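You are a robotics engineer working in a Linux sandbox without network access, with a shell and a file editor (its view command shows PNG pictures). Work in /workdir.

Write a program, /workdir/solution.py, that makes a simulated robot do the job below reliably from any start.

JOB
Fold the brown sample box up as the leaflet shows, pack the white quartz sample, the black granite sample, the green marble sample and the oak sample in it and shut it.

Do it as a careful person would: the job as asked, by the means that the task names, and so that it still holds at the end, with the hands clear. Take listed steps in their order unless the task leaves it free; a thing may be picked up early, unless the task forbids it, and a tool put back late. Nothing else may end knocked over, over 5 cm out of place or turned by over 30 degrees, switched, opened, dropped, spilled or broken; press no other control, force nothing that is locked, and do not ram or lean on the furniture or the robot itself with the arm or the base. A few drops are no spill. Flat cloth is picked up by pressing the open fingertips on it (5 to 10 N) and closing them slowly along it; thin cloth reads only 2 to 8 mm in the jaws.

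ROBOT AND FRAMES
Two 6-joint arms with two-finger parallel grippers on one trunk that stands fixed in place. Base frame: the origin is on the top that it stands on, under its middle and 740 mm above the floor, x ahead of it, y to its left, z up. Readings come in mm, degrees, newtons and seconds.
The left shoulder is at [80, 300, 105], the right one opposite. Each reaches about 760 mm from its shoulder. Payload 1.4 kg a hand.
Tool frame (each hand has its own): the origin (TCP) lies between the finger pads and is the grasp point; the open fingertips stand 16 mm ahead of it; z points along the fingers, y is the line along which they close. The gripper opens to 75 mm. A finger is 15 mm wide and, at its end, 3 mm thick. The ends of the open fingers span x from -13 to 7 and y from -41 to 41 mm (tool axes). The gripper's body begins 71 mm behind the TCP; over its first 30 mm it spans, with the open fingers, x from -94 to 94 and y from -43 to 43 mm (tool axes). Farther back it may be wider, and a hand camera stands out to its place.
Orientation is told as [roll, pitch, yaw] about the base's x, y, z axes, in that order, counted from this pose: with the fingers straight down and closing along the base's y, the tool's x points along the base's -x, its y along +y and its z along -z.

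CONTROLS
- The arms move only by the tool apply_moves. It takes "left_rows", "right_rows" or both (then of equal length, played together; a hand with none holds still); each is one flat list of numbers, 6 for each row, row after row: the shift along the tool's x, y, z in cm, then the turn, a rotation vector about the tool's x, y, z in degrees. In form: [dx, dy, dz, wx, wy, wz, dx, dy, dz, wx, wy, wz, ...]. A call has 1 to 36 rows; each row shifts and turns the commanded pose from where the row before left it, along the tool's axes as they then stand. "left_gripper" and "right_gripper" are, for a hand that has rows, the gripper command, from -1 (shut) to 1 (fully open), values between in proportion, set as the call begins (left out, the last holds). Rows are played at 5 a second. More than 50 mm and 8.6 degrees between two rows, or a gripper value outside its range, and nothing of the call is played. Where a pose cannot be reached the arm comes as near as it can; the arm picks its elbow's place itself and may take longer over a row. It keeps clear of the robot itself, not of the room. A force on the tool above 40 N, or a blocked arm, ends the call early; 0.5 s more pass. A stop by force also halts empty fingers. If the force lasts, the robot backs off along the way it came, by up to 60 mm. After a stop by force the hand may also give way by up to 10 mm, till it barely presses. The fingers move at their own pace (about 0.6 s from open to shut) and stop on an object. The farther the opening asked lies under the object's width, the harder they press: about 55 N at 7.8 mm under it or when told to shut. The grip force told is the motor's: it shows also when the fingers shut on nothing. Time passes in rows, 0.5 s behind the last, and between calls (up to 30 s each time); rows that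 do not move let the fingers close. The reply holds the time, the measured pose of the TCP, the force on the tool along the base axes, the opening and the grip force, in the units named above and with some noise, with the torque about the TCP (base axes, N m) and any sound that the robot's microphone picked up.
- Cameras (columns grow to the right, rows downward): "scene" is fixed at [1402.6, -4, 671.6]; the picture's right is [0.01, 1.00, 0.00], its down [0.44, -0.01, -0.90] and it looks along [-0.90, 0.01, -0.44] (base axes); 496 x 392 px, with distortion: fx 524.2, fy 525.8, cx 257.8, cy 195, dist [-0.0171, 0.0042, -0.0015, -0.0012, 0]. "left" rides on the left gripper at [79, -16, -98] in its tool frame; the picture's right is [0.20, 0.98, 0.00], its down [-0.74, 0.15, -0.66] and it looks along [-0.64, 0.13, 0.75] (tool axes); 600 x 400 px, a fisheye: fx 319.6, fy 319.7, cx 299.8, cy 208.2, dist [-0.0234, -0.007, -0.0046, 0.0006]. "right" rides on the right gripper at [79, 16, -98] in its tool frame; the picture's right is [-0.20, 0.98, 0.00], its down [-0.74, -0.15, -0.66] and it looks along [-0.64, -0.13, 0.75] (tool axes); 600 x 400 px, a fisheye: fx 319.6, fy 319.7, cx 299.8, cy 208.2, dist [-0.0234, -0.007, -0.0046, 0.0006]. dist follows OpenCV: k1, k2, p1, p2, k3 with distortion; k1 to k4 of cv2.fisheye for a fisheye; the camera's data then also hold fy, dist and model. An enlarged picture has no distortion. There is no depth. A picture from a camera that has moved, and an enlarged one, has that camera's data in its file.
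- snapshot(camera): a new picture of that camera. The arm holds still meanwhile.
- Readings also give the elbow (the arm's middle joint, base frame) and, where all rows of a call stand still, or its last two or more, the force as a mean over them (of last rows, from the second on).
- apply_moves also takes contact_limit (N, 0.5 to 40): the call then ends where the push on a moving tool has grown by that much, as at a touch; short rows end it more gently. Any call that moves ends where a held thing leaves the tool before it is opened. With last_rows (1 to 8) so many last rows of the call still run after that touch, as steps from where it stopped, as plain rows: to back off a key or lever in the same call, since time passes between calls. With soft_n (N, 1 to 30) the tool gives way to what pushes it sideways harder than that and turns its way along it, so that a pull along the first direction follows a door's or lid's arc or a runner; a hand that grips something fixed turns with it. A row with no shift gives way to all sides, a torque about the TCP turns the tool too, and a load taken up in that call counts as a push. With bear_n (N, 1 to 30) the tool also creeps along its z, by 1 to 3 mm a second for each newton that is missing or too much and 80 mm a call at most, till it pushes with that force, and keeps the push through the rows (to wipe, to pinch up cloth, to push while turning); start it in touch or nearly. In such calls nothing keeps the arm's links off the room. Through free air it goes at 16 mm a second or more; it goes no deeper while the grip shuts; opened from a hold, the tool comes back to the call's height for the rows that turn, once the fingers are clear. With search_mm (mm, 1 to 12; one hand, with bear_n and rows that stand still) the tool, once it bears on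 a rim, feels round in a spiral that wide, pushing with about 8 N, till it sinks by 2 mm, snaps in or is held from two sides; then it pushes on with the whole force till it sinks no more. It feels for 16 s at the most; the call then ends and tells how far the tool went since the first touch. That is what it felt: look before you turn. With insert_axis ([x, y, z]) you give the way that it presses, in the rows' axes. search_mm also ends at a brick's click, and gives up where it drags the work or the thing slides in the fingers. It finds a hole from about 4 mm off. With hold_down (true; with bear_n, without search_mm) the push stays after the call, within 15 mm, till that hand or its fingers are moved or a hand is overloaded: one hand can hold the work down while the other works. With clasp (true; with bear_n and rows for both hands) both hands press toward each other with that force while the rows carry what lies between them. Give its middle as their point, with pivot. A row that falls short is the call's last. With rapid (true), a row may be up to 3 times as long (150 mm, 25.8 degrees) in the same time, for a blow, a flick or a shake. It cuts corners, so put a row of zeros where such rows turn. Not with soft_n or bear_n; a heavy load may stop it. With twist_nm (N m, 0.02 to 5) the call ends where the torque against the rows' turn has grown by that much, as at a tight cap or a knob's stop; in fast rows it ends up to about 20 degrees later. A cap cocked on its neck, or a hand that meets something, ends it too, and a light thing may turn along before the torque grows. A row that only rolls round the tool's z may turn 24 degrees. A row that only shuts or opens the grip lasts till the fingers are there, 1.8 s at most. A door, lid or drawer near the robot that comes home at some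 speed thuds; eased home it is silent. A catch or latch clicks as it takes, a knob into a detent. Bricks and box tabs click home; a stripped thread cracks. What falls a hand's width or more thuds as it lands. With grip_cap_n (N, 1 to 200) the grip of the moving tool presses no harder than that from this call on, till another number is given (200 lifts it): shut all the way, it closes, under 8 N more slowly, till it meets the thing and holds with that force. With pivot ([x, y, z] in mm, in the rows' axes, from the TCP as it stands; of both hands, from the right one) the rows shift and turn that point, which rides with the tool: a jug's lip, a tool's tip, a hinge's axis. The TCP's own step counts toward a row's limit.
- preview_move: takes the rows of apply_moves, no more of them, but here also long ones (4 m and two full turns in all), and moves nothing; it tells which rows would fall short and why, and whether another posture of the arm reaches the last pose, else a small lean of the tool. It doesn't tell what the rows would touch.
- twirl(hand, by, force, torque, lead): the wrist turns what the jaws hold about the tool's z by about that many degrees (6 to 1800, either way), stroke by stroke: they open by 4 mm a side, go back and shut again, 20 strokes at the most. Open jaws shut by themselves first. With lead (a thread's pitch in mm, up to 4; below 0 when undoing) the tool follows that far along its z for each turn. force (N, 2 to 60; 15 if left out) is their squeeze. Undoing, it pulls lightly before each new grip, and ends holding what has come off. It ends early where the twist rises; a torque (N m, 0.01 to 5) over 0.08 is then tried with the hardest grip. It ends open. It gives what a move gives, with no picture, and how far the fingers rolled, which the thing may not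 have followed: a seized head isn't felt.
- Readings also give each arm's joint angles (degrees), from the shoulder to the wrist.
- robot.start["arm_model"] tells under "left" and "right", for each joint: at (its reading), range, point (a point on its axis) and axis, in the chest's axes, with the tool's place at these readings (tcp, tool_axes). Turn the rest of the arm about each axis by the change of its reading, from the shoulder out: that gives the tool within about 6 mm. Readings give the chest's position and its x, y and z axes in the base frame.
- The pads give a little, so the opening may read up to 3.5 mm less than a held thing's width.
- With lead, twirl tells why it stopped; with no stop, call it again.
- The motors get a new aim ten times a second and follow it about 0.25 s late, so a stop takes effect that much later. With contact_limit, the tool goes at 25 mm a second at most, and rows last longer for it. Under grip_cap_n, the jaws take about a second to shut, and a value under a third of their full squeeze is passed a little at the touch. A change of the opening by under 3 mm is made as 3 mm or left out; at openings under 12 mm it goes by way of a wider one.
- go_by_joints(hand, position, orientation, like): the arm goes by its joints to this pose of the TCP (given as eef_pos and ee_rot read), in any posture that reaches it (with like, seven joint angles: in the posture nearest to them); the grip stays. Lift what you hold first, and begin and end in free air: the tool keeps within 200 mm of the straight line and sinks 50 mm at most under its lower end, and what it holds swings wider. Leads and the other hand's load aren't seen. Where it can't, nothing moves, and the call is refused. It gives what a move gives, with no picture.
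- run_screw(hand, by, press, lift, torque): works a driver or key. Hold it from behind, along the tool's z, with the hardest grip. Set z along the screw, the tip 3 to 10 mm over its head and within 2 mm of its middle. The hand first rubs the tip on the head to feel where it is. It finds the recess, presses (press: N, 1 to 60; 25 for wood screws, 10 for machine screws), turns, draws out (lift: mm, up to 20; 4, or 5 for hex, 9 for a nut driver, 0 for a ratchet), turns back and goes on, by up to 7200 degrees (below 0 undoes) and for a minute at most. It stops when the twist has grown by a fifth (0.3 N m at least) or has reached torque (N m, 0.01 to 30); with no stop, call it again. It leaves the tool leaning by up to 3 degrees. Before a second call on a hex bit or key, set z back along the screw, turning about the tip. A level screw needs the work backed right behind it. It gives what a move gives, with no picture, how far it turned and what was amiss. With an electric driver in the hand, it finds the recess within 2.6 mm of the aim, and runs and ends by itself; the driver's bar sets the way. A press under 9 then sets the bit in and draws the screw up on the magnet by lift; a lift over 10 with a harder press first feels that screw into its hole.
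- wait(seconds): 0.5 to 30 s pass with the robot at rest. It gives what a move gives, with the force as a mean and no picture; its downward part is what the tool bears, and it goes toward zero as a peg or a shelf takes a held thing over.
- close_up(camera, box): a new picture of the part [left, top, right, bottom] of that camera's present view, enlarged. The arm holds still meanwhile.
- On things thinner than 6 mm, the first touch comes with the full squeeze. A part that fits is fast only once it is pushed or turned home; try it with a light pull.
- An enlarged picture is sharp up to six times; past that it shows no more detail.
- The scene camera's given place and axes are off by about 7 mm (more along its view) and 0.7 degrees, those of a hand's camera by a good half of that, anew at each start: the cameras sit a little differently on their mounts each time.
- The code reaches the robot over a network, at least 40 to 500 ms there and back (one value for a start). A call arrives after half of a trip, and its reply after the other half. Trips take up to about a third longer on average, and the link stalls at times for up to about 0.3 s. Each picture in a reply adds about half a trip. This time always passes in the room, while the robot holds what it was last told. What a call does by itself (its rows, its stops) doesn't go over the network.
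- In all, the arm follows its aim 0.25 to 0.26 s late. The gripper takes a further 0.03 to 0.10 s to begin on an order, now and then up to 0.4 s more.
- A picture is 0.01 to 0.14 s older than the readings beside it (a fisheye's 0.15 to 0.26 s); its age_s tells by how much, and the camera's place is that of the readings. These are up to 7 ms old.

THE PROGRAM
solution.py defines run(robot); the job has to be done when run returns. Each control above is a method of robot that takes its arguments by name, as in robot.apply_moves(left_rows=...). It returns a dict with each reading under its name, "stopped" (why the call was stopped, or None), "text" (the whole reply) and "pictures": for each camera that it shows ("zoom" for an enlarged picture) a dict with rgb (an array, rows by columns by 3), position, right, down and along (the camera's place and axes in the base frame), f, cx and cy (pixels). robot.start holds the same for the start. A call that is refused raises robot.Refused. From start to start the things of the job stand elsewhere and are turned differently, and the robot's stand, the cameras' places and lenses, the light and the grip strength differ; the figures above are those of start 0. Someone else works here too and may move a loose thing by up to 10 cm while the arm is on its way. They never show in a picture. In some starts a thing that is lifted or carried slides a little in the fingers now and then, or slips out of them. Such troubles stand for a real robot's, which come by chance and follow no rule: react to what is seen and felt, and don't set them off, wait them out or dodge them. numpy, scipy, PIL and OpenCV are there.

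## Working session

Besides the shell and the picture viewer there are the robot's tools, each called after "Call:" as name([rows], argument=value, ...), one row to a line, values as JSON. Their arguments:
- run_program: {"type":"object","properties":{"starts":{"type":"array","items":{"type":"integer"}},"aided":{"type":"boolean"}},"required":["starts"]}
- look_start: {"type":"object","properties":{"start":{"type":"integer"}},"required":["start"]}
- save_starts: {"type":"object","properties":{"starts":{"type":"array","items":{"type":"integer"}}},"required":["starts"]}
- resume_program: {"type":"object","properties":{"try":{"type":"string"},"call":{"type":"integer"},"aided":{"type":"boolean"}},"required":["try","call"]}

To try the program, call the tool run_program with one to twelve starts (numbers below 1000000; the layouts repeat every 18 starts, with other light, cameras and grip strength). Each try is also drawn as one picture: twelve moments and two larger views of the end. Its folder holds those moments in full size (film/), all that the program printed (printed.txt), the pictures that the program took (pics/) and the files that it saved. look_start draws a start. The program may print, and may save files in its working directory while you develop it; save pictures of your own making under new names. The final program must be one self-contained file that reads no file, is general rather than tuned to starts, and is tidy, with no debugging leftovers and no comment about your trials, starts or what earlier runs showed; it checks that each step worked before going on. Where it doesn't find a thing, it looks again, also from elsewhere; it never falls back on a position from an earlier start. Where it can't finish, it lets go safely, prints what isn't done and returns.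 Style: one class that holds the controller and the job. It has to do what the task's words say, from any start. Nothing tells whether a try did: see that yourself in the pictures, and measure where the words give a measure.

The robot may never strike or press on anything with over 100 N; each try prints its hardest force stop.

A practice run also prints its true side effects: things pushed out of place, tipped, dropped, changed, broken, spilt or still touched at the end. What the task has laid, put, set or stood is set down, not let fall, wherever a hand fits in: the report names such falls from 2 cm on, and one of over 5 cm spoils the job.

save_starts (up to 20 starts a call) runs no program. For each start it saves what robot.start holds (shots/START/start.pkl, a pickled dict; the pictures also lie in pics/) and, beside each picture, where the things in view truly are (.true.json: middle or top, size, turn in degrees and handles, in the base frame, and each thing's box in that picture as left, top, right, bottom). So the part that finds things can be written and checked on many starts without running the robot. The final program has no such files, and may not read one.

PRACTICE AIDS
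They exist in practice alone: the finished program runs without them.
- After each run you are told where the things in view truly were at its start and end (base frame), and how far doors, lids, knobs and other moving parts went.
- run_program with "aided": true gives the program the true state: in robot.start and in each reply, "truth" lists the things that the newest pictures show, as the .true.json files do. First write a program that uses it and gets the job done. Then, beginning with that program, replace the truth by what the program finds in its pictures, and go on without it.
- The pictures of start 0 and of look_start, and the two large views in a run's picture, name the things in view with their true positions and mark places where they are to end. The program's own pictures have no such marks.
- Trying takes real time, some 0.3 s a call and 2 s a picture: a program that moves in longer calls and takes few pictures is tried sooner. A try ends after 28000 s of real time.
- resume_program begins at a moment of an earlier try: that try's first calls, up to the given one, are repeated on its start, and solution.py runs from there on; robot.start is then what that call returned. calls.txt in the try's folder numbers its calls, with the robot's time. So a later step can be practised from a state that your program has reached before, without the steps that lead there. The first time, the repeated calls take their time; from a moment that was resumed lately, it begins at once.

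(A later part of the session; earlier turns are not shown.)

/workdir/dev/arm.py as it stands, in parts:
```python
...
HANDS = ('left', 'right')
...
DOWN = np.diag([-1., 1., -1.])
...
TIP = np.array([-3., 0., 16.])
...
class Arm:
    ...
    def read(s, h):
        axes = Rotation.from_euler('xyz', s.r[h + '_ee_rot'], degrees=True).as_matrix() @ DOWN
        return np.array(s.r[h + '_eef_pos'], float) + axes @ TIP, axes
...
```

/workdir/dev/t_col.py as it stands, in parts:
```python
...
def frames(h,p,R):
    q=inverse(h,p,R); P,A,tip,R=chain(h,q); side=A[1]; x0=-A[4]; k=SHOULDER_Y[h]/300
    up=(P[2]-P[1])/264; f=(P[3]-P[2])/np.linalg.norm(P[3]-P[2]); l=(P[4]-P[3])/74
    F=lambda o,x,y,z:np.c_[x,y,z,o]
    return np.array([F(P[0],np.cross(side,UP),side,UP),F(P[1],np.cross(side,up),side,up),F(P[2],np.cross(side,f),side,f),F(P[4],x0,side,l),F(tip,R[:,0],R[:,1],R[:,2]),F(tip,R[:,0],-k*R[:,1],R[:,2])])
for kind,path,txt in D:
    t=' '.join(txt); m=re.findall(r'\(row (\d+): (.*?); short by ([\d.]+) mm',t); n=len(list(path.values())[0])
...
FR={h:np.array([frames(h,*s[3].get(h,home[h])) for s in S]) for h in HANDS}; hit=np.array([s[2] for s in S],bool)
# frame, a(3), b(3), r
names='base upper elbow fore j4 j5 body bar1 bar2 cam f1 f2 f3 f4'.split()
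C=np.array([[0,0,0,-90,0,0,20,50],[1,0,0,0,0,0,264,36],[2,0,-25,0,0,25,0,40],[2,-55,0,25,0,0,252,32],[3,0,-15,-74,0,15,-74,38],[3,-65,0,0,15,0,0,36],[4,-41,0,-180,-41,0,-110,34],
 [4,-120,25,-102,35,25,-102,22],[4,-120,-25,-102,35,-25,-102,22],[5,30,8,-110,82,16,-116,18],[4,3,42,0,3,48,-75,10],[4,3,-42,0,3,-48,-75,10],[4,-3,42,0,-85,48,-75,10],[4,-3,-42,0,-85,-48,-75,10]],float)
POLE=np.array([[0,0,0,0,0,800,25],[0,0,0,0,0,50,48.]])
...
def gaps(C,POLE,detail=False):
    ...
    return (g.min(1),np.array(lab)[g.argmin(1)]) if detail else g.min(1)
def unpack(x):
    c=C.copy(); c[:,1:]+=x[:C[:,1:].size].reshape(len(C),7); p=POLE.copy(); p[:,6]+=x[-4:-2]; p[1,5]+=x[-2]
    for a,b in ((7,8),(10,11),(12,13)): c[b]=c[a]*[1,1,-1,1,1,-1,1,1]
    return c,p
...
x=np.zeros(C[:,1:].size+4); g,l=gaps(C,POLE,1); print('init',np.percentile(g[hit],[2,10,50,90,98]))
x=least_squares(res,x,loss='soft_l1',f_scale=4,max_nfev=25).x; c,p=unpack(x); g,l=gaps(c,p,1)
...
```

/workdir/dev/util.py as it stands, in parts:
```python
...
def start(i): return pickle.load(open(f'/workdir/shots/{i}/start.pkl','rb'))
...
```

```bash
cd /workdir/dev; cp ../runs/044_start6/probe2.pkl . ; python3 - <<'E'
s=open('t_col.py').read()
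a=s.index("for kind,path,txt in D:"); b=s.index("# frame, a(3)")
s=s[:a]+'''st=pickle.load(open('../shots/6/start.pkl','rb'))
def rd(h):
    R=Rotation.from_euler('xyz',st[h+'_ee_rot'],degrees=True).as_matrix()@DOWN; return np.array(st[h+'_eef_pos'])+R@TIP,R
home={h:rd(h) for h in HANDS}; other={'left':'right','right':'left'}
E=[(h,v,home[other[h]],[t for t in txt if t.startswith(h)],75) for kind,path,txt in D for h,v in path.items()]+[(*e,0) for e in pickle.load(open('probe2.pkl','rb'))]
for h,v,stat,txt,op in E:
    m=re.findall(r'\\(row (\\d+): (.*?); short by ([\\d.]+) mm',' '.join(txt))
    if m:
        k,why,by=min((int(a),b,float(c)) for a,b,c in m); cnt[why[-12:],k>2]+=1
        if k<=2 or k>len(v) or 'meet' not in why: continue
        S.append((op,why,1,{h:(v[k-1][0]+(v[k-2][0]-v[k-1][0])*.5,v[k-1][1]),other[h]:stat}))
    elif 'short' not in ' '.join(txt): cnt['ok']+=1; S.append((op,'',0,{h:v[-1],other[h]:stat}))
print(cnt)
FR={h:np.array([frames(h,*s[3][h]) for s in S]) for h in HANDS}; hit=np.array([s[2] for s in S],bool); OP=np.array([s[0] for s in S])/2
for h in HANDS:
    F=FR[h]; ex=[F[:,4].copy() for _ in (1,-1)]
    for e,k in zip(ex,(1,-1)): e[:,:,3]+=k*OP[:,None]*e[:,:,1]
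    FR[h]=np.concatenate([F,np.stack(ex,1)],1)
'''+s[b:]
s=s.replace("[4,3,42,0,3,48,-75,10],[4,3,-42,0,3,-48,-75,10],[4,-3,42,0,-85,48,-75,10],[4,-3,-42,0,-85,-48,-75,10]","[6,0,2,-3,0,10,-75,10],[7,0,-2,-3,0,-10,-75,10],[6,0,2,-3,-85,10,-75,10],[7,0,-2,-3,-85,-10,-75,10]")
s=s.replace("c[b]=c[a]*[1,1,-1,1,1,-1,1,1]","c[b,1:]=c[a,1:]*[1,-1,1,1,-1,1,1]").replace("x*.15]","x*.3]")
open('t_col.py','w').write(s)
E
time python3 t_col.py
```

```text
Counter({'ok': 622, ('he other arm', True): 581, ("robot's body", True): 246, ("robot's body", False): 140, ('he shoulder)', False): 34, ('he other arm', False): 27})
init [-47.  -37.9 -11.5  78.4 112.2]
fit [-22.3 -12.2  -4.5  -0.    5.6  12.7  24.8] free [-20.6  -1.7  -0. ]
base [0, -1, -2, -90, -11, 12, 34, 33] 0
upper [1, 30, -2, -5, 119, 2, 253, -3] 6
elbow [2, 0, -25, 0, 0, 25, 0, 40] 0
fore [2, -50, -4, 24, 28, 4, 248, 29] 34
j4 [3, -6, -8, -72, -1, 9, -66, 38] 79
j5 [3, -75, 1, -1, 16, 0, -15, 29] 355
body [4, -37, -2, -180, -35, -3, -110, 0] 3
bar1 [4, -106, 37, -111, 39, 22, -114, 2] 60
bar2 [4, -106, -37, -111, 39, -22, -114, 2] 52
cam [5, 35, 42, -125, 137, -3, -150, 3] 450
f1 [6, -2, 8, 1, 2, 30, -82, 1] 4
f2 [7, -2, -8, 1, 2, -30, -82, 1] 5
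f3 [6, -1, 5, -1, -106, 20, -100, 1] 23
f4 [7, -1, -5, -1, -106, -20, -100, 1] 26
[[  0.    0.    0.    0.    0.  800.  -28.7]
 [  0.    0.    0.    0.    0.   42.6  38.2]]
[(np.str_('j5-j5'), 14, 'other arm'), (np.str_('j5-cam'), 22, 'other arm'), (np.str_('j5-j5'), -12, 'other arm'), (np.str_('j5-j5'), -13, 'other arm'), (np.str_('bar2-j5'), -15, 'other arm'), (np.str_('j5-upper'), -14, 'other arm'), (np.str_('j5-upper'), -20, 'other arm'), (np.str_('j5-upper'), -15, 'other arm'), (np.str_('j5-bar1'), 14, 'other arm'), (np.str_('j5-j4'), 14, 'other arm'), (np.str_('cam-j5'), 13, 'other arm'), (np.str_('cam-j5'), 12, 'other arm'), (np.str_('j5-j5'), 13, 'other arm'), (np.str_('cam-j5'), 13, 'other arm'), (np.str_('j5-cam'), -19, 'other arm'), (np.str_('j5-j5'), 14, 'other arm'), (np.str_('cam-j5'), -22, 'other arm'), (np.str_('cam-j5'), -16, 'other arm'), (np.str_('j5-j5'), 15, 'other arm'), (np.str_('cam-j5'), 16, 'other arm'), (np.str_('cam-fore'), -16, 'other arm'), (np.str_('j5-bar2'), -12, 'other arm'), (np.str_('j5-cam'), -20, 'other arm'), (np.str_('j5-bar1'), 12, 'other arm'), (np.str_('j5-j5'), 17, 'other arm'), (np.str_('bar2-j5'), 13, 'other arm'), (np.str_('j5-bar2'), -15, 'other arm'), (np.str_('j5-bar2'), 16, 'other arm'), (np.str_('f4-pole1'), 25, "ot's body"), (np.str_('j5-cam'), 13, 'other arm'), (np.str_('j5-j5'), -13, 'other arm'), (np.str_('j5-j5'), -13, 'other arm'), (np.str_('j5-cam'), 14, 'other arm'), (np.str_('bar2-j5'), 14, 'other arm'), (np.str_('j5-j5'), -13, 'other arm'), (np.str_('j5-cam'), 15, 'other arm'), (np.str_('j5-j5'), -12, 'other arm'), (np.str_('j5-cam'), -13, 'other arm')]
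real	2m36.908s
user	2m16.441s
sys	0m20.209s
```

```bash
cd /workdir/dev; python3 - <<'E'
s=open('t_col.py').read()
s=s.replace("(v[k-1][0]+(v[k-2][0]-v[k-1][0])*.5,v[k-1][1])","(v[k-1][0]+(v[k-2][0]-v[k-1][0])*by/np.linalg.norm(v[k-2][0]-v[k-1][0]),v[k-1][1])")
a=s.index("def unpack")
open('t_col0.py','w').write(s[:a])
E
cat > /tmp/q.py <<'E'
exec(open('t_col0.py').read())
g,l=gaps(C,POLE,1)
for why in ('other arm','body',''):
  for op in (0,75):
    m=np.array([s[1].endswith(why) and s[0]==op for s in S])&(hit if why else ~hit)
    print(why,op,m.sum())
    for k,n in collections.Counter('-'.join(sorted(x.split('-'))) for x in l[m]).most_common(12):
        mm=m&np.array(['-'.join(sorted(x.split('-')))==k for x in l]); print('   ',k,n,np.percentile(g[mm],[0,10,50,90,100]))
E
python3 /tmp/q.py
```

```text
Counter({'ok': 622, ('he other arm', True): 581, ("robot's body", True): 246, ("robot's body", False): 140, ('he shoulder)', False): 34, ('he other arm', False): 27})
other arm 0 473
    j5-j5 59 [-17.5 -10.9  -2.1   7.7  15.5]
    bar1-bar2 55 [-43.5 -37.4 -23.7  -9.1   9. ]
    bar1-bar1 49 [-43.8 -39.2 -26.2  -3.4   6.9]
    bar2-bar2 42 [-43.7 -41.8 -23.2  -8.2   2.1]
    bar1-j5 33 [-44.5 -36.2 -11.8  -3.6   3. ]
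    bar2-cam 33 [-39.  -37.8 -27.   -0.2   6.3]
    bar1-cam 32 [-39.6 -37.7 -26.  -11.2   9.4]
    bar2-j5 26 [-48.  -35.2 -18.2   2.3   9.3]
    j4-j5 20 [-6.1 -2.8  1.2  8.6 11. ]
    cam-j5 17 [-10.2  -2.3   5.9  13.5  16.7]
    body-cam 16 [-51.3 -45.4 -36.7  -4.7  -0.3]
    bar1-body 14 [-43.4 -42.8 -32.4 -19.4 -16.6]
other arm 75 108
    cam-ownupper 63 [ 55.2 112.2 112.2 116.1 116.1]
    bar2-pole0 5 [43.9 58.  88.  94.5 97.2]
    cam-pole1 5 [ 35.8  41.   58.7  90.4 105.7]
    cam-pole0 4 [ 37.3  54.6  95.5 101.3 103.6]
    bar2-pole1 3 [-5.8  3.2 39.  45.3 46.8]
    bar1-pole1 3 [ 80.2  85.2 105.3 109.9 111.1]
    j4-pole0 2 [ 90.2  92.1  99.8 107.5 109.5]
    bar1-upper 2 [ 43.1  49.3  74.2  99.2 105.4]
    f1-j5 2 [64.2 64.4 65.2 66.  66.2]
    cam-f2 1 [100.5 100.5 100.5 100.5 100.5]
    f2-f3 1 [104.8 104.8 104.8 104.8 104.8]
    base-cam 1 [99.7 99.7 99.7 99.7 99.7]
body 0 3
    bar2-ownbase 2 [-10.2  -9.5  -6.9  -4.2  -3.6]
    bar2-pole0 1 [-1.7 -1.7 -1.7 -1.7 -1.7]
body 75 243
    cam-ownupper 25 [-6.6 -4.5  6.1 15.7 20.9]
    cam-pole0 20 [-35.6 -31.7 -13.5  -4.1   0.5]
    j5-pole0 19 [-58.  -57.  -44.2 -25.8  -4. ]
    bar2-pole0 18 [-46.9 -43.7 -25.9  -6.4   2.6]
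    cam-ownbase 12 [-3.4 -1.7  7.5 24.5 36.1]
    bar1-pole0 12 [-46.1 -46.  -34.1 -23.7 -15.6]
    j4-pole0 12 [-59.7 -58.3 -35.5  -7.8  -3.9]
    f2-ownupper 11 [ 8.7  9.5 11.3 20.2 50.7]
    bar1-ownbase 11 [-28.7 -10.9  -0.9   5.2  17.6]
    f1-ownupper 10 [12.2 12.9 14.6 20.5 20.9]
    f2-pole1 9 [-14.1 -11.1  -8.1   5.7   8.1]
    bar1-ownupper 6 [ 1.1  3.8 12.  23.  25. ]
 0 53
    bar1-bar2 8 [-38.7 -31.4 -26.6  -1.8  -1.1]
    bar2-cam 7 [-39.4 -38.4 -31.1 -20.  -14.4]
    bar2-bar2 7 [-32.2 -29.9 -25.7  -7.1  -2.1]
    bar1-cam 7 [-37.8 -36.1 -25.5 -17.5 -10.9]
    bar1-body 5 [-40.4 -38.7 -31.  -25.  -24.1]
    body-cam 3 [-41.7 -40.8 -37.6 -30.1 -28.2]
    bar2-f3 2 [-27.8 -26.9 -23.3 -19.7 -18.8]
    cam-cam 2 [-30.1 -28.  -19.4 -10.9  -8.8]
    bar1-bar1 2 [-22.8 -20.3 -10.4  -0.6   1.9]
    bar1-j5 2 [-45.8 -40.4 -18.7   3.    8.4]
    bar2-f4 2 [-29.8 -29.6 -28.7 -27.8 -27.6]
    bar2-j5 1 [-21.7 -21.7 -21.7 -21.7 -21.7]
 75 569
    cam-ownupper 270 [  6.1 105.  112.2 116.1 116.1]
    cam-pole0 30 [-27.    1.3  65.9 110.2 115.9]
    j4-pole0 21 [-54.8  -5.8  63.1 100.3 107.7]
    cam-j5 15 [ 11.   39.6  89.6 106.9 112. ]
    bar1-pole0 14 [-30.  -26.3  43.1  93.8 112. ]
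    cam-pole1 13 [  9.   11.8  67.2 102.4 108.2]
    bar2-pole0 10 [-36.  -30.8  59.3 102.2 111.2]
    f2-ownbase 9 [-3.6  0.1 15.8 30.  42.1]
    f2-pole1 8 [ 35.5  61.7 102.4 108.8 109.5]
    f2-j5 7 [ 54.5  60.7 101.4 115.3 116. ]
    j5-upper 7 [34.6 35.8 45.8 62.5 71. ]
    bar2-j5 7 [ 32.2  41.4  71.4  93.3 113. ]
```

```bash
cd /workdir; ls dev; cat dev/arm.py
```

```text
arm.py
arm_009_start1.pkl
arm_009_start11.pkl
blank.py
cal.py
dims.py
e1.py
e10.py
e11.py
e12.py
e13.py
e14.py
e15.py
e16.py
e17.py
e18.py
e19.py
e2.py
e20.py
e21.py
e3.py
e4.py
e5.py
e6.py
e7.py
e8.py
e9.py
fing.py
kin.py
lib.py
mk.sh
mock.py
mosaic.py
p1.py
p2.py
p3.py
p4.py
p5.py
probe.pkl
probe2.pkl
res.sh
sheet.py
t_arm.py
t_arm2.py
t_col.py
t_col0.py
t_fit.py
t_g.py
t_k.py
t_map.py
t_tip.py
t_tip2.py
t_w.py
top.py
util.py
vis.py
xp.py
import numpy as np, cv2, json, pickle, time
from collections import namedtuple
from scipy.spatial.transform import Rotation
Ro=Rotation
np.set_printoptions(precision=1,suppress=True,linewidth=200)
HANDS = ('left', 'right')
UP = np.array([0., 0., 1.])
DOWN = np.diag([-1., 1., -1.])
SHOULDER_Y = {'left': 300., 'right': -300.}
LOW = np.array([-148., -88., 2., -88., -88., -118.])
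HIGH = np.array([148., 118., 175., 88., 88., 118.])
STIFFNESS = np.array([80., 80., 80., 10., 10., 10.])
TIP = np.array([-3., 0., 16.])
WRIST_TO_TIP = np.array([44., 0., 166.3]) + TIP
UPPER_ARM, FOREARM, FOREARM_BEND, WRIST_LINK = 264., 252.24, np.arctan2(60, 245), 74.
Aim = namedtuple('Aim', 'tip axes push twist', defaults=[np.zeros(3), np.zeros(3)])

def turn(axis, degrees):
    axis = np.asarray(axis, float)
    return cv2.Rodrigues(np.radians(degrees) * axis / np.linalg.norm(axis))[0]
def turn_of(axes):
    return np.degrees(Rotation.from_matrix(axes).as_rotvec())
def turn_by(vector):
    return cv2.Rodrigues(np.radians(np.asarray(vector, float)))[0]
def toward(azimuth):
    return np.array([np.cos(np.radians(azimuth)), np.sin(np.radians(azimuth)), 0.])
def tool(heading, lean=0., lean_to=0.):
    return turn(toward(lean_to + 90), lean) @ turn(UP, heading) @ DOWN
def cross(a, b):
    return np.array([a[1] * b[2] - a[2] * b[1], a[2] * b[0] - a[0] * b[2], a[0] * b[1] - a[1] * b[0]])
def chain(hand, joints):
    """Points on the six joint axes, these axes, the fingertips' middle and the tool's axes."""
    swing, q2, q3, q4, q5, q6 = np.radians(joints)
    out, side = toward(joints[0]), toward(joints[0] + 90)
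    def along(angle):
        return np.sin(angle) * out + np.cos(angle) * UP
    pitch = q2 + q3 + q4
    foot = np.array([60., SHOULDER_Y[hand], 105.])
    shoulder = foot + 20 * out
    elbow = shoulder + UPPER_ARM * along(q2)
    fore = elbow + FOREARM * along(q2 + q3 - FOREARM_BEND)
    wrist = fore + WRIST_LINK * along(pitch)
    z = np.cos(q5) * along(pitch) + np.sin(q5) * side
    x0 = along(pitch + np.pi / 2)
    x = np.cos(q6) * x0 + np.sin(q6) * cross(z, x0)
    axes = np.stack([x, cross(z, x), z], 1)
    return (np.array([foot, shoulder, elbow, fore, wrist, wrist]), np.array([UP, side, side, side, -x0, z]),
            wrist + axes @ WRIST_TO_TIP, axes)
def forward(hand, joints):
    return chain(hand, joints)[2:]
def inverse(hand, tip, axes):
    wrist = tip - axes @ WRIST_TO_TIP - [60, SHOULDER_Y[hand], 105]
    swing = np.degrees(np.arctan2(wrist[1], wrist[0]))
    out, side, z = toward(swing), toward(swing + 90), axes[:, 2]
    pitch = np.arctan2(z @ out, z[2]) % (2 * np.pi)
    far, high = wrist @ out - WRIST_LINK * np.sin(pitch) - 20, wrist[2] - WRIST_LINK * np.cos(pitch)
    cosine = (far ** 2 + high ** 2 - UPPER_ARM ** 2 - FOREARM ** 2) / (2 * UPPER_ARM * FOREARM)
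    if abs(cosine) > 1:
        return None
    bend = np.arccos(cosine)
    q2 = np.arctan2(far, high) - np.arctan2(FOREARM * np.sin(bend), UPPER_ARM + FOREARM * np.cos(bend))
    q3 = bend + FOREARM_BEND
    x0 = np.cos(pitch) * out - np.sin(pitch) * UP
    q6 = np.arctan2(cross(x0, axes[:, 0]) @ z, x0 @ axes[:, 0])
    return np.r_[swing, np.degrees([q2, q3, pitch - q2 - q3, np.arcsin(np.clip(z @ side, -1, 1)), q6])]
def levers(hand, joints):
    """Joint torques (N m) for each newton of push at the fingertips."""
    points, axes, tip, _ = chain(hand, joints)
    return np.cross(axes, tip - points) / 1000
def by_finger(point, axes, aside, push=np.zeros(3)):
    arm = axes[:, 1] * aside
    return Aim(point - arm, axes, push, cross(arm, push) / 1000)
def spare(joints):
    return -99. if joints is None else min((joints - LOW).min(), (HIGH - joints).min())

class Arm:
    def __init__(s, robot):
        s.robot = robot; s.ncall = -1; s.things = {}
        s.offset = {h: np.zeros(6) for h in HANDS}; s.mount = {h: np.zeros(3) for h in HANDS}
        s.note(robot.start)
        s.sent = {h: s.read(h) for h in HANDS}
        s.aim = {h: Aim(*s.pose(h)) for h in HANDS}
    def note(s, r):
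        s.ncall += 1
        if 'left_eef_pos' in r: s.r = r
        t = r.get('truth')
        if t:
            for x in (t['things'] if isinstance(t, dict) else t): s.things[x['name'].replace('brown sample box', '').strip() or 'box'] = x
        if r.get('stopped'): print('STOPPED', r['stopped'])
        return r
    def read(s, h):
        axes = Rotation.from_euler('xyz', s.r[h + '_ee_rot'], degrees=True).as_matrix() @ DOWN
        return np.array(s.r[h + '_eef_pos'], float) + axes @ TIP, axes
    def joints(s, h): return inverse(h, *s.read(h)) + s.offset[h]
    def pose(s, h): return forward(h, s.joints(h))
    def op(s, h): return s.r[h + '_opening']
    def sync(s):
        for h in HANDS:
            tip, axes = s.read(h); tip = tip + 10 * UP
            s.note(s.robot.go_by_joints(hand=h, position=(tip - axes @ TIP).tolist(), orientation=Rotation.from_matrix(axes @ DOWN).as_euler('xyz', degrees=True).tolist()))
            s.sent[h] = (tip, axes); s.aim[h] = Aim(*forward(h, inverse(h, tip, axes) + s.offset[h]))
    def command(s, h, aim):
        q = inverse(h, aim.tip, aim.axes)
        if q is None: raise RuntimeError(f'unreachable {h} {aim.tip}')
        q = q - s.offset[h] + np.degrees((levers(h, q) @ aim.push + chain(h, q)[1] @ aim.twist) / STIFFNESS)
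        if spare(q) < -3: print('LIMIT', h, q)
        return forward(h, np.clip(q, LOW + 1, HIGH - 1))
    def felt(s, h):
        q = inverse(h, *s.read(h)); torque = STIFFNESS * np.radians(inverse(h, *s.sent[h]) - q); w = np.array([1, 1, 1, 4, 4, 4.])
        return np.linalg.lstsq(levers(h, q) * w[:, None], torque * w, rcond=None)[0]
    def move(s, left=None, right=None, mm=30, deg=7, newton=4, grip=None, hold=0, **kw):
        ways = {h: w if isinstance(w, list) else [w] for h, w in zip(HANDS, (left, right)) if w is not None}
        rows = {h: [] for h in ways}
        for k in range(max(map(len, ways.values()))):
            legs = {h: (s.aim[h], w[min(k, len(w) - 1)]) for h, w in ways.items()}
            n = max(max(np.linalg.norm(b.tip - a.tip) / mm, np.linalg.norm(turn_of(a.axes.T @ b.axes)) / deg, np.linalg.norm(b.push - a.push) / newton) for a, b in legs.values())
            n = max(1, int(np.ceil(n - 1e-6)))
            for h, (a, b) in legs.items():
                w = turn_of(a.axes.T @ b.axes)
                rows[h] += [s.command(h, Aim(a.tip + t * (b.tip - a.tip), a.axes @ turn_by(t * w), a.push + t * (b.push - a.push), a.twist + t * (b.twist - a.twist))) for t in np.arange(1, n + 1) / n]
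                s.aim[h] = b
        return s.play({h: r + r[-1:] * hold for h, r in rows.items()}, grip, **kw)
    def play(s, poses, grip=None, **kw):
        rows = {h: [] for h in poses}
        for step in zip(*poses.values()):
            moves = {}
            for h, (tip, axes) in zip(poses, step):
                tip0, axes0 = s.sent[h]
                moves[h] = (tip - axes @ TIP - tip0 + axes0 @ TIP, turn_of(axes0.T @ axes), axes0); s.sent[h] = (tip, axes)
            n = 1 + int(max(max(np.linalg.norm(d) / 49, np.linalg.norm(w) / 8.5) for d, w, _ in moves.values()))
            for h, (d, w, axes0) in moves.items():
                rows[h] += [np.r_[(axes0 @ turn_by(w * k / n)).T @ d / n / 10, w / n] for k in range(n)]
        for a in range(0, len(rows[h]), 36):
            args = {h + '_rows': np.round(np.ravel(r[a:a + 36]), 4).tolist() for h, r in rows.items()}
            args.update({h + '_gripper': float(w / 37.5 - 1) for h, w in (grip or {}).items()})
            r = s.note(s.robot.apply_moves(**args, **kw))
            if 'short by' in r['text']: print([l for l in r['text'].split('\n') if 'short' in l]); raise SystemExit
            if r['stopped']:
                for h in HANDS: s.sent[h] = s.read(h); s.aim[h] = Aim(*s.pose(h))
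                break
        return r
    def swing(s, left=None, right=None, **kw):
        ends = {h: e for h, e in zip(HANDS, (left, right)) if e is not None}
        q = {h: (inverse(h, *s.aim[h][:2]), inverse(h, *e[:2])) for h, e in ends.items()}
        n = 1 + int(max(max(abs(b - a).max() / 6, np.linalg.norm(ends[h].tip - s.aim[h].tip) / 40) for h, (a, b) in q.items()))
        return s.move(**{h: [Aim(s.aim[h].tip + t * (ends[h].tip - s.aim[h].tip), forward(h, a + t * (b - a))[1]) for t in np.arange(1, n + 1) / n] for h, (a, b) in q.items()}, mm=45, deg=8.4, **kw)
    def grip(s, h, w, **kw): return s.move(**{h: s.aim[h]}, grip={h: w}, hold=2, **kw)
```

```bash
cd /workdir/dev; cat xp.py p2.py
```

```text
STATE=None
class X(Arm):
    """exploration: known calibration, box pose from truth"""
    hide=()
    def __init__(s,robot):
        Arm.__init__(s,robot)
        s.offset={'left':np.array([-1.1,0.9,-0.9,0.3,2.5,0.2]),'right':np.array([-1.6,1.4,-1.0,1.9,0.3,-2.6])}
        if STATE:
            st=pickle.loads(bytes.fromhex(STATE)); s.__dict__.update(st); s.note(robot.start); s.ncall-=1
        else:
            s.scene={k:v for k,v in robot.start['pictures']['scene'].items() if k!='rgb'}; s.sync()
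        s.boxframe()
    def boxframe(s):
        b=s.things['box']; s.B=turn(UP,b['yaw']); s.b=np.array(b['centre'][:2]+[0.]); s.yaw=b['yaw']
    def W(s,x,y,z): return s.b+s.B@[x,y,z]
    def mark(s,tag):
        print('MARK',tag,s.ncall)
        open(f'state_{s.ncall}.txt','w').write(pickle.dumps({'aim':{h:tuple(a) for h,a in s.aim.items()},**{k:getattr(s,k) for k in ('sent','things','scene','ncall')}}).hex())
    def zoom(s,P,half=130):
        c=s.scene; d=np.asarray(P)-c['position']; z=d@c['along']; u=c['cx']+c['f']*(d@c['right'])/z; v=c['cy']+c['f']*(d@c['down'])/z; k=half*c['f']/z
        return s.note(s.robot.close_up(camera='scene',box=[float(max(0,u-k)),float(max(0,v-k*.79)),float(min(496,u+k)),float(min(392,v+k*.79))]))
    def snap(s,h): return s.note(s.robot.snapshot(camera=h))
    def rep(s,tag,*hands,end='\n'):
        b=s.things['box']
        ab=lambda k:''.join(w[0] for w in k.split()).upper() if k not in('lid','lid flap') else k[-4:].strip()
        snd=[l for l in s.r['text'].split('\n') if 'click' in l or 'thud' in l or 'sound' in l]
        f=lambda v:','.join(f'{x:.1f}' for x in v)
        print(f"{tag:7s}{s.r['time_s']:.0f}s",*[f"{h[0]} {f((s.pose(h)[0]-s.b)@s.B)} e{f((s.pose(h)[0]-s.aim[h].tip)@s.B)} F{f(s.felt(h)@s.B)} op{s.op(h):.0f} |" for h in hands],' '.join(f"{ab(k)}={v['now']:.0f}" for k,v in s.things.items() if 'now' in v and abs(v['now'])>1.5 and ab(k) not in s.hide),'|',*[int(v) for v in b['centre']],int(b['yaw']),b['tilt'],*snd,end=end)
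    def hinge(s,xy,out,head):
        """frame of a crease: point xy and outward azimuth out in box axes; the hand heads along out+head"""
        o=s.W(*xy,0); az=s.yaw+out; u=toward(az)
        def pose(d,z,lean,fd=0,fz=0,along=0):
            return Aim(o+u*d+z*UP+toward(az+90)*along,tool(az+head,lean,az),u*fd+fz*UP)
        return pose
    def az(s,h,p): return np.degrees(np.arctan2(p[1]-SHOULDER_Y[h],p[0]-60))
    def drag(s,pts,to,yaw,f=7):
        s.boxframe(); b0,y0=s.b.copy(),s.yaw
        def at(h,t,z,fz=0):
            p=b0+t*(np.r_[to,0]-b0)+turn(UP,y0+t*(yaw-y0))@[*pts[h],z]; a=s.az(h,p)
            v=np.r_[to,0]-b0+np.radians(yaw-y0)*np.cross(UP,p-b0-t*(np.r_[to,0]-b0)); v*=0.5*(0<t<=1)/np.linalg.norm(v)
            return Aim(p,tool(a,15,a+180),fz*(v-UP))
        s.swing(**{h:at(h,0,40) for h in pts},grip={h:0 for h in pts})
        s.move(**{h:[at(h,0,8),at(h,0,2,f)] for h in pts},mm=15)
        s.move(**{h:[at(h,t,2,f) for t in np.linspace(0,1,8)] for h in pts},mm=15); s.rep('drag',*pts)
        s.move(**{h:[at(h,1,2),at(h,1,60)] for h in pts}); s.boxframe()
    def park(s,h,**kw):
        y=SHOULDER_Y[h]; return s.swing(**{h:Aim(np.array([300,y*1.1,150.]),tool(0))},**kw)
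    def heading(s,h,p,axis):
        a=s.az(h,p); return a+((axis-a+90)%180-90)
    def land(s,deep=5,**aims):
        up=lambda a,z:Aim(a.tip+z*UP,a.axes)
        s.move(**{h:up(a,8) for h,a in aims.items()})
        s.move(**{h:up(a,-deep) for h,a in aims.items()},mm=5)
        return {h:s.pose(h)[0]-a.tip for h,a in aims.items()}
_init=X.__init__
def _i(s,robot):
    _init(s,robot); s.aim={h:Aim(*a) for h,a in s.aim.items()}
X.__init__=_i
cs=lambda a:(np.cos(np.radians(a)),np.sin(np.radians(a)))
def hold(d,g,xy,lean_az=None,lean=25,head=None):
    P=d.W(*xy,2); a=d.az(g,P); la=a+180 if lean_az is None else lean_az
    return Aim(P,tool(a if head is None else d.heading(g,P,head),lean,la))
up=lambda a,z:Aim(a.tip+z*UP,a.axes)
def side(d,h,g,sx,end=112,F=15,ln=4.5,w=40,L=47.8):
    d.boxframe(); o=d.W(sx*76.5,0,0); az=d.yaw+90-90*sx; u=toward(az); head=d.heading(h,o,az+90)
    sg=np.sign(tool(head)[:,1]@u); e=np.zeros(3)
    def A(r,z,lean,fd=0,fz=0): return by_finger(o+e+u*r+z*UP,tool(head,lean,az),sg*w/2,fd*u+fz*UP)
    G=hold(d,g,(-sx*25,0),az+180,25,az+90); P=G.tip
    def pad(): p,R=d.pose(h); b=p+R[:,1]*sg*d.op(h)/2-o; return b@u,b[2]
    def rep(t):
        d.rep(t,end=''); print(' pad %.1f %.1f op %.1f F'%(*pad(),d.op(h)),d.felt(h)@d.B,'hold',(d.pose(g)[0]-P)@d.B)
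    d.swing(**{h:A(L+7,70,ln),g:up(G,70)},grip={h:w,g:0})
    E=d.land(**{h:A(L+7,0,ln),g:G}); e=E[h]*UP; P=P+E[g]
    H=lambda f=0,fz=15:Aim(P,G.axes,-fz*UP+u*f/2)
    d.move(**{g:[H(0,4),H()]})
    def arc(th,f,lean):
        c,s=cs(th); T=min(5.3,th/3.8)
        d.move(**{h:A((L-4)*c+1.5*s,min((L-2)*s,38),lean,-f*c-T*s,-f*s+T*c),g:H(f*c+T*s)},mm=4); rep(f'th{th}')
    d.move(**{h:[A(L+7,0,ln,0,-3),A(L-2,0,ln,-7,-4),A(L-4,0,ln,-F,-6)],g:[H(),H(5),H(F)]},newton=3); rep('load')
    arc(15,F,ln-5); arc(33,F,ln-11)
    d.move(**{h:[A(L-4,12,0,-3),A(L+7,12,ln)],g:H()},mm=8); rep('let')
    ln=10
    d.move(**{h:A(L+7,-3,ln)},mm=6)
    d.move(**{h:[A(L+7,0,ln,0,-2),A(L-2,0,ln,-6,-2),A(L-4,0,ln,-11,-2)],g:[H(),H(5),H(11)]},newton=3); rep('load')
    for th,f in ((25,11),(45,8),(60,5)): arc(th,f,ln-th/6)
    w=16; d.move(**{h:d.aim[h]._replace(tip=d.aim[h].tip+12*u)},grip={h:w},mm=6); arc(75,2,0)
    z=36; r=z/np.tan(np.radians(end))+1.6-2; k=r
    for i in range(3):
        d.move(**{h:A(k,z,0,-6,-2)},mm=5); rep('over'); err=pad()[0]-r
        if err<1: break
        k-=err
    d.move(**{h:[A(6,z,0),A(6,90,0),A(40,90,0)],g:[H(),H(0,0),Aim(P+80*UP,G.axes)]},mm=15); rep('off')
def press(d,g,G,f=12):
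    d.swing(**{g:up(G,80)},grip={g:0}); P=G.tip+d.land(**{g:G})[g]; d.move(**{g:[Aim(P,G.axes,-4*UP),Aim(P,G.axes,-f*UP)]})
def release(d,g): a=d.aim[g]; d.move(**{g:[up(a,0),up(a,90)]})
def ear(d,h,sx,sy,w=55,shut=24,z=30,r=36,T=1.5,th0=-30):
    d.boxframe(); o=d.W(sx*76.5,sy*73.2,z); R=tool(d.heading(h,o,d.yaw+90)); ex,ey=d.B[:,0]*sx,d.B[:,1]*sy
    lead=6+18*(R[:,0]@ey>0); sg=-np.sign(R[:,1]@ex)
    def A(x,y,w,f=np.zeros(3),dz=0): return by_finger(o+ex*x+ey*(y+lead)+dz*UP,R,sg*w/2,f)
    def arc(th): c,s=cs(th); return A(12-(r+4)*s,r*c+1.5,w,-T*(ex*c+ey*s)*np.clip(th/30,0,1))
    def rep(t):
        p=d.pose(h)[0]+R[:,1]*sg*d.op(h)/2-o; d.rep(t,end=''); print(' finger %.0f %.0f op %.0f'%(p@ex,p@ey-lead,d.op(h)),d.felt(h)@d.B)
    d.swing(**{h:up(arc(th0),50)},grip={h:w})
    d.move(**{h:[arc(th) for th in range(th0,136,15)]},mm=10); rep('sweep')
    d.move(**{h:A(2-shut,-36,shut)},grip={h:shut},mm=10,hold=2); rep('pinch')
    d.move(**{h:[A(-26,-25,45),A(-26,-25,45,dz=50)]},grip={h:45},mm=12); rep('off')
def again(d,h,g,sx,plan):
    d.boxframe(); o=d.W(sx*76.5,0,0); az=d.yaw+90-90*sx; u=toward(az); head=d.heading(h,o,az+90)
    def A(r,z,fd=0,fz=0): return Aim(o+u*r+z*UP,tool(head,8,az),fd*u+fz*UP)
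    G=hold(d,g,(-sx*35,0),az+180,25,az+90); P=G.tip
    def rep(t): d.rep(t,h)
    d.swing(**{h:A(45,80),g:up(G,80)},grip={h:0,g:0})
    P=P+d.land(**{g:G})[g]; d.move(**{g:[Aim(P,G.axes,-4*UP),Aim(P,G.axes,-12*UP)]})
    for pts,t in plan:
        d.move(**{h:[A(45,60),A(45,33)]})
        for p in pts: d.move(**{h:A(*p)},mm=10); rep('push')
        if t: d.note(d.robot.wait(seconds=t)); rep('held')
        d.move(**{h:[A(pts[-1][0],40),A(20,60),A(45,70)]}); rep('off')
    d.move(**{g:[Aim(P,G.axes),Aim(P+80*UP,G.axes)]})
```

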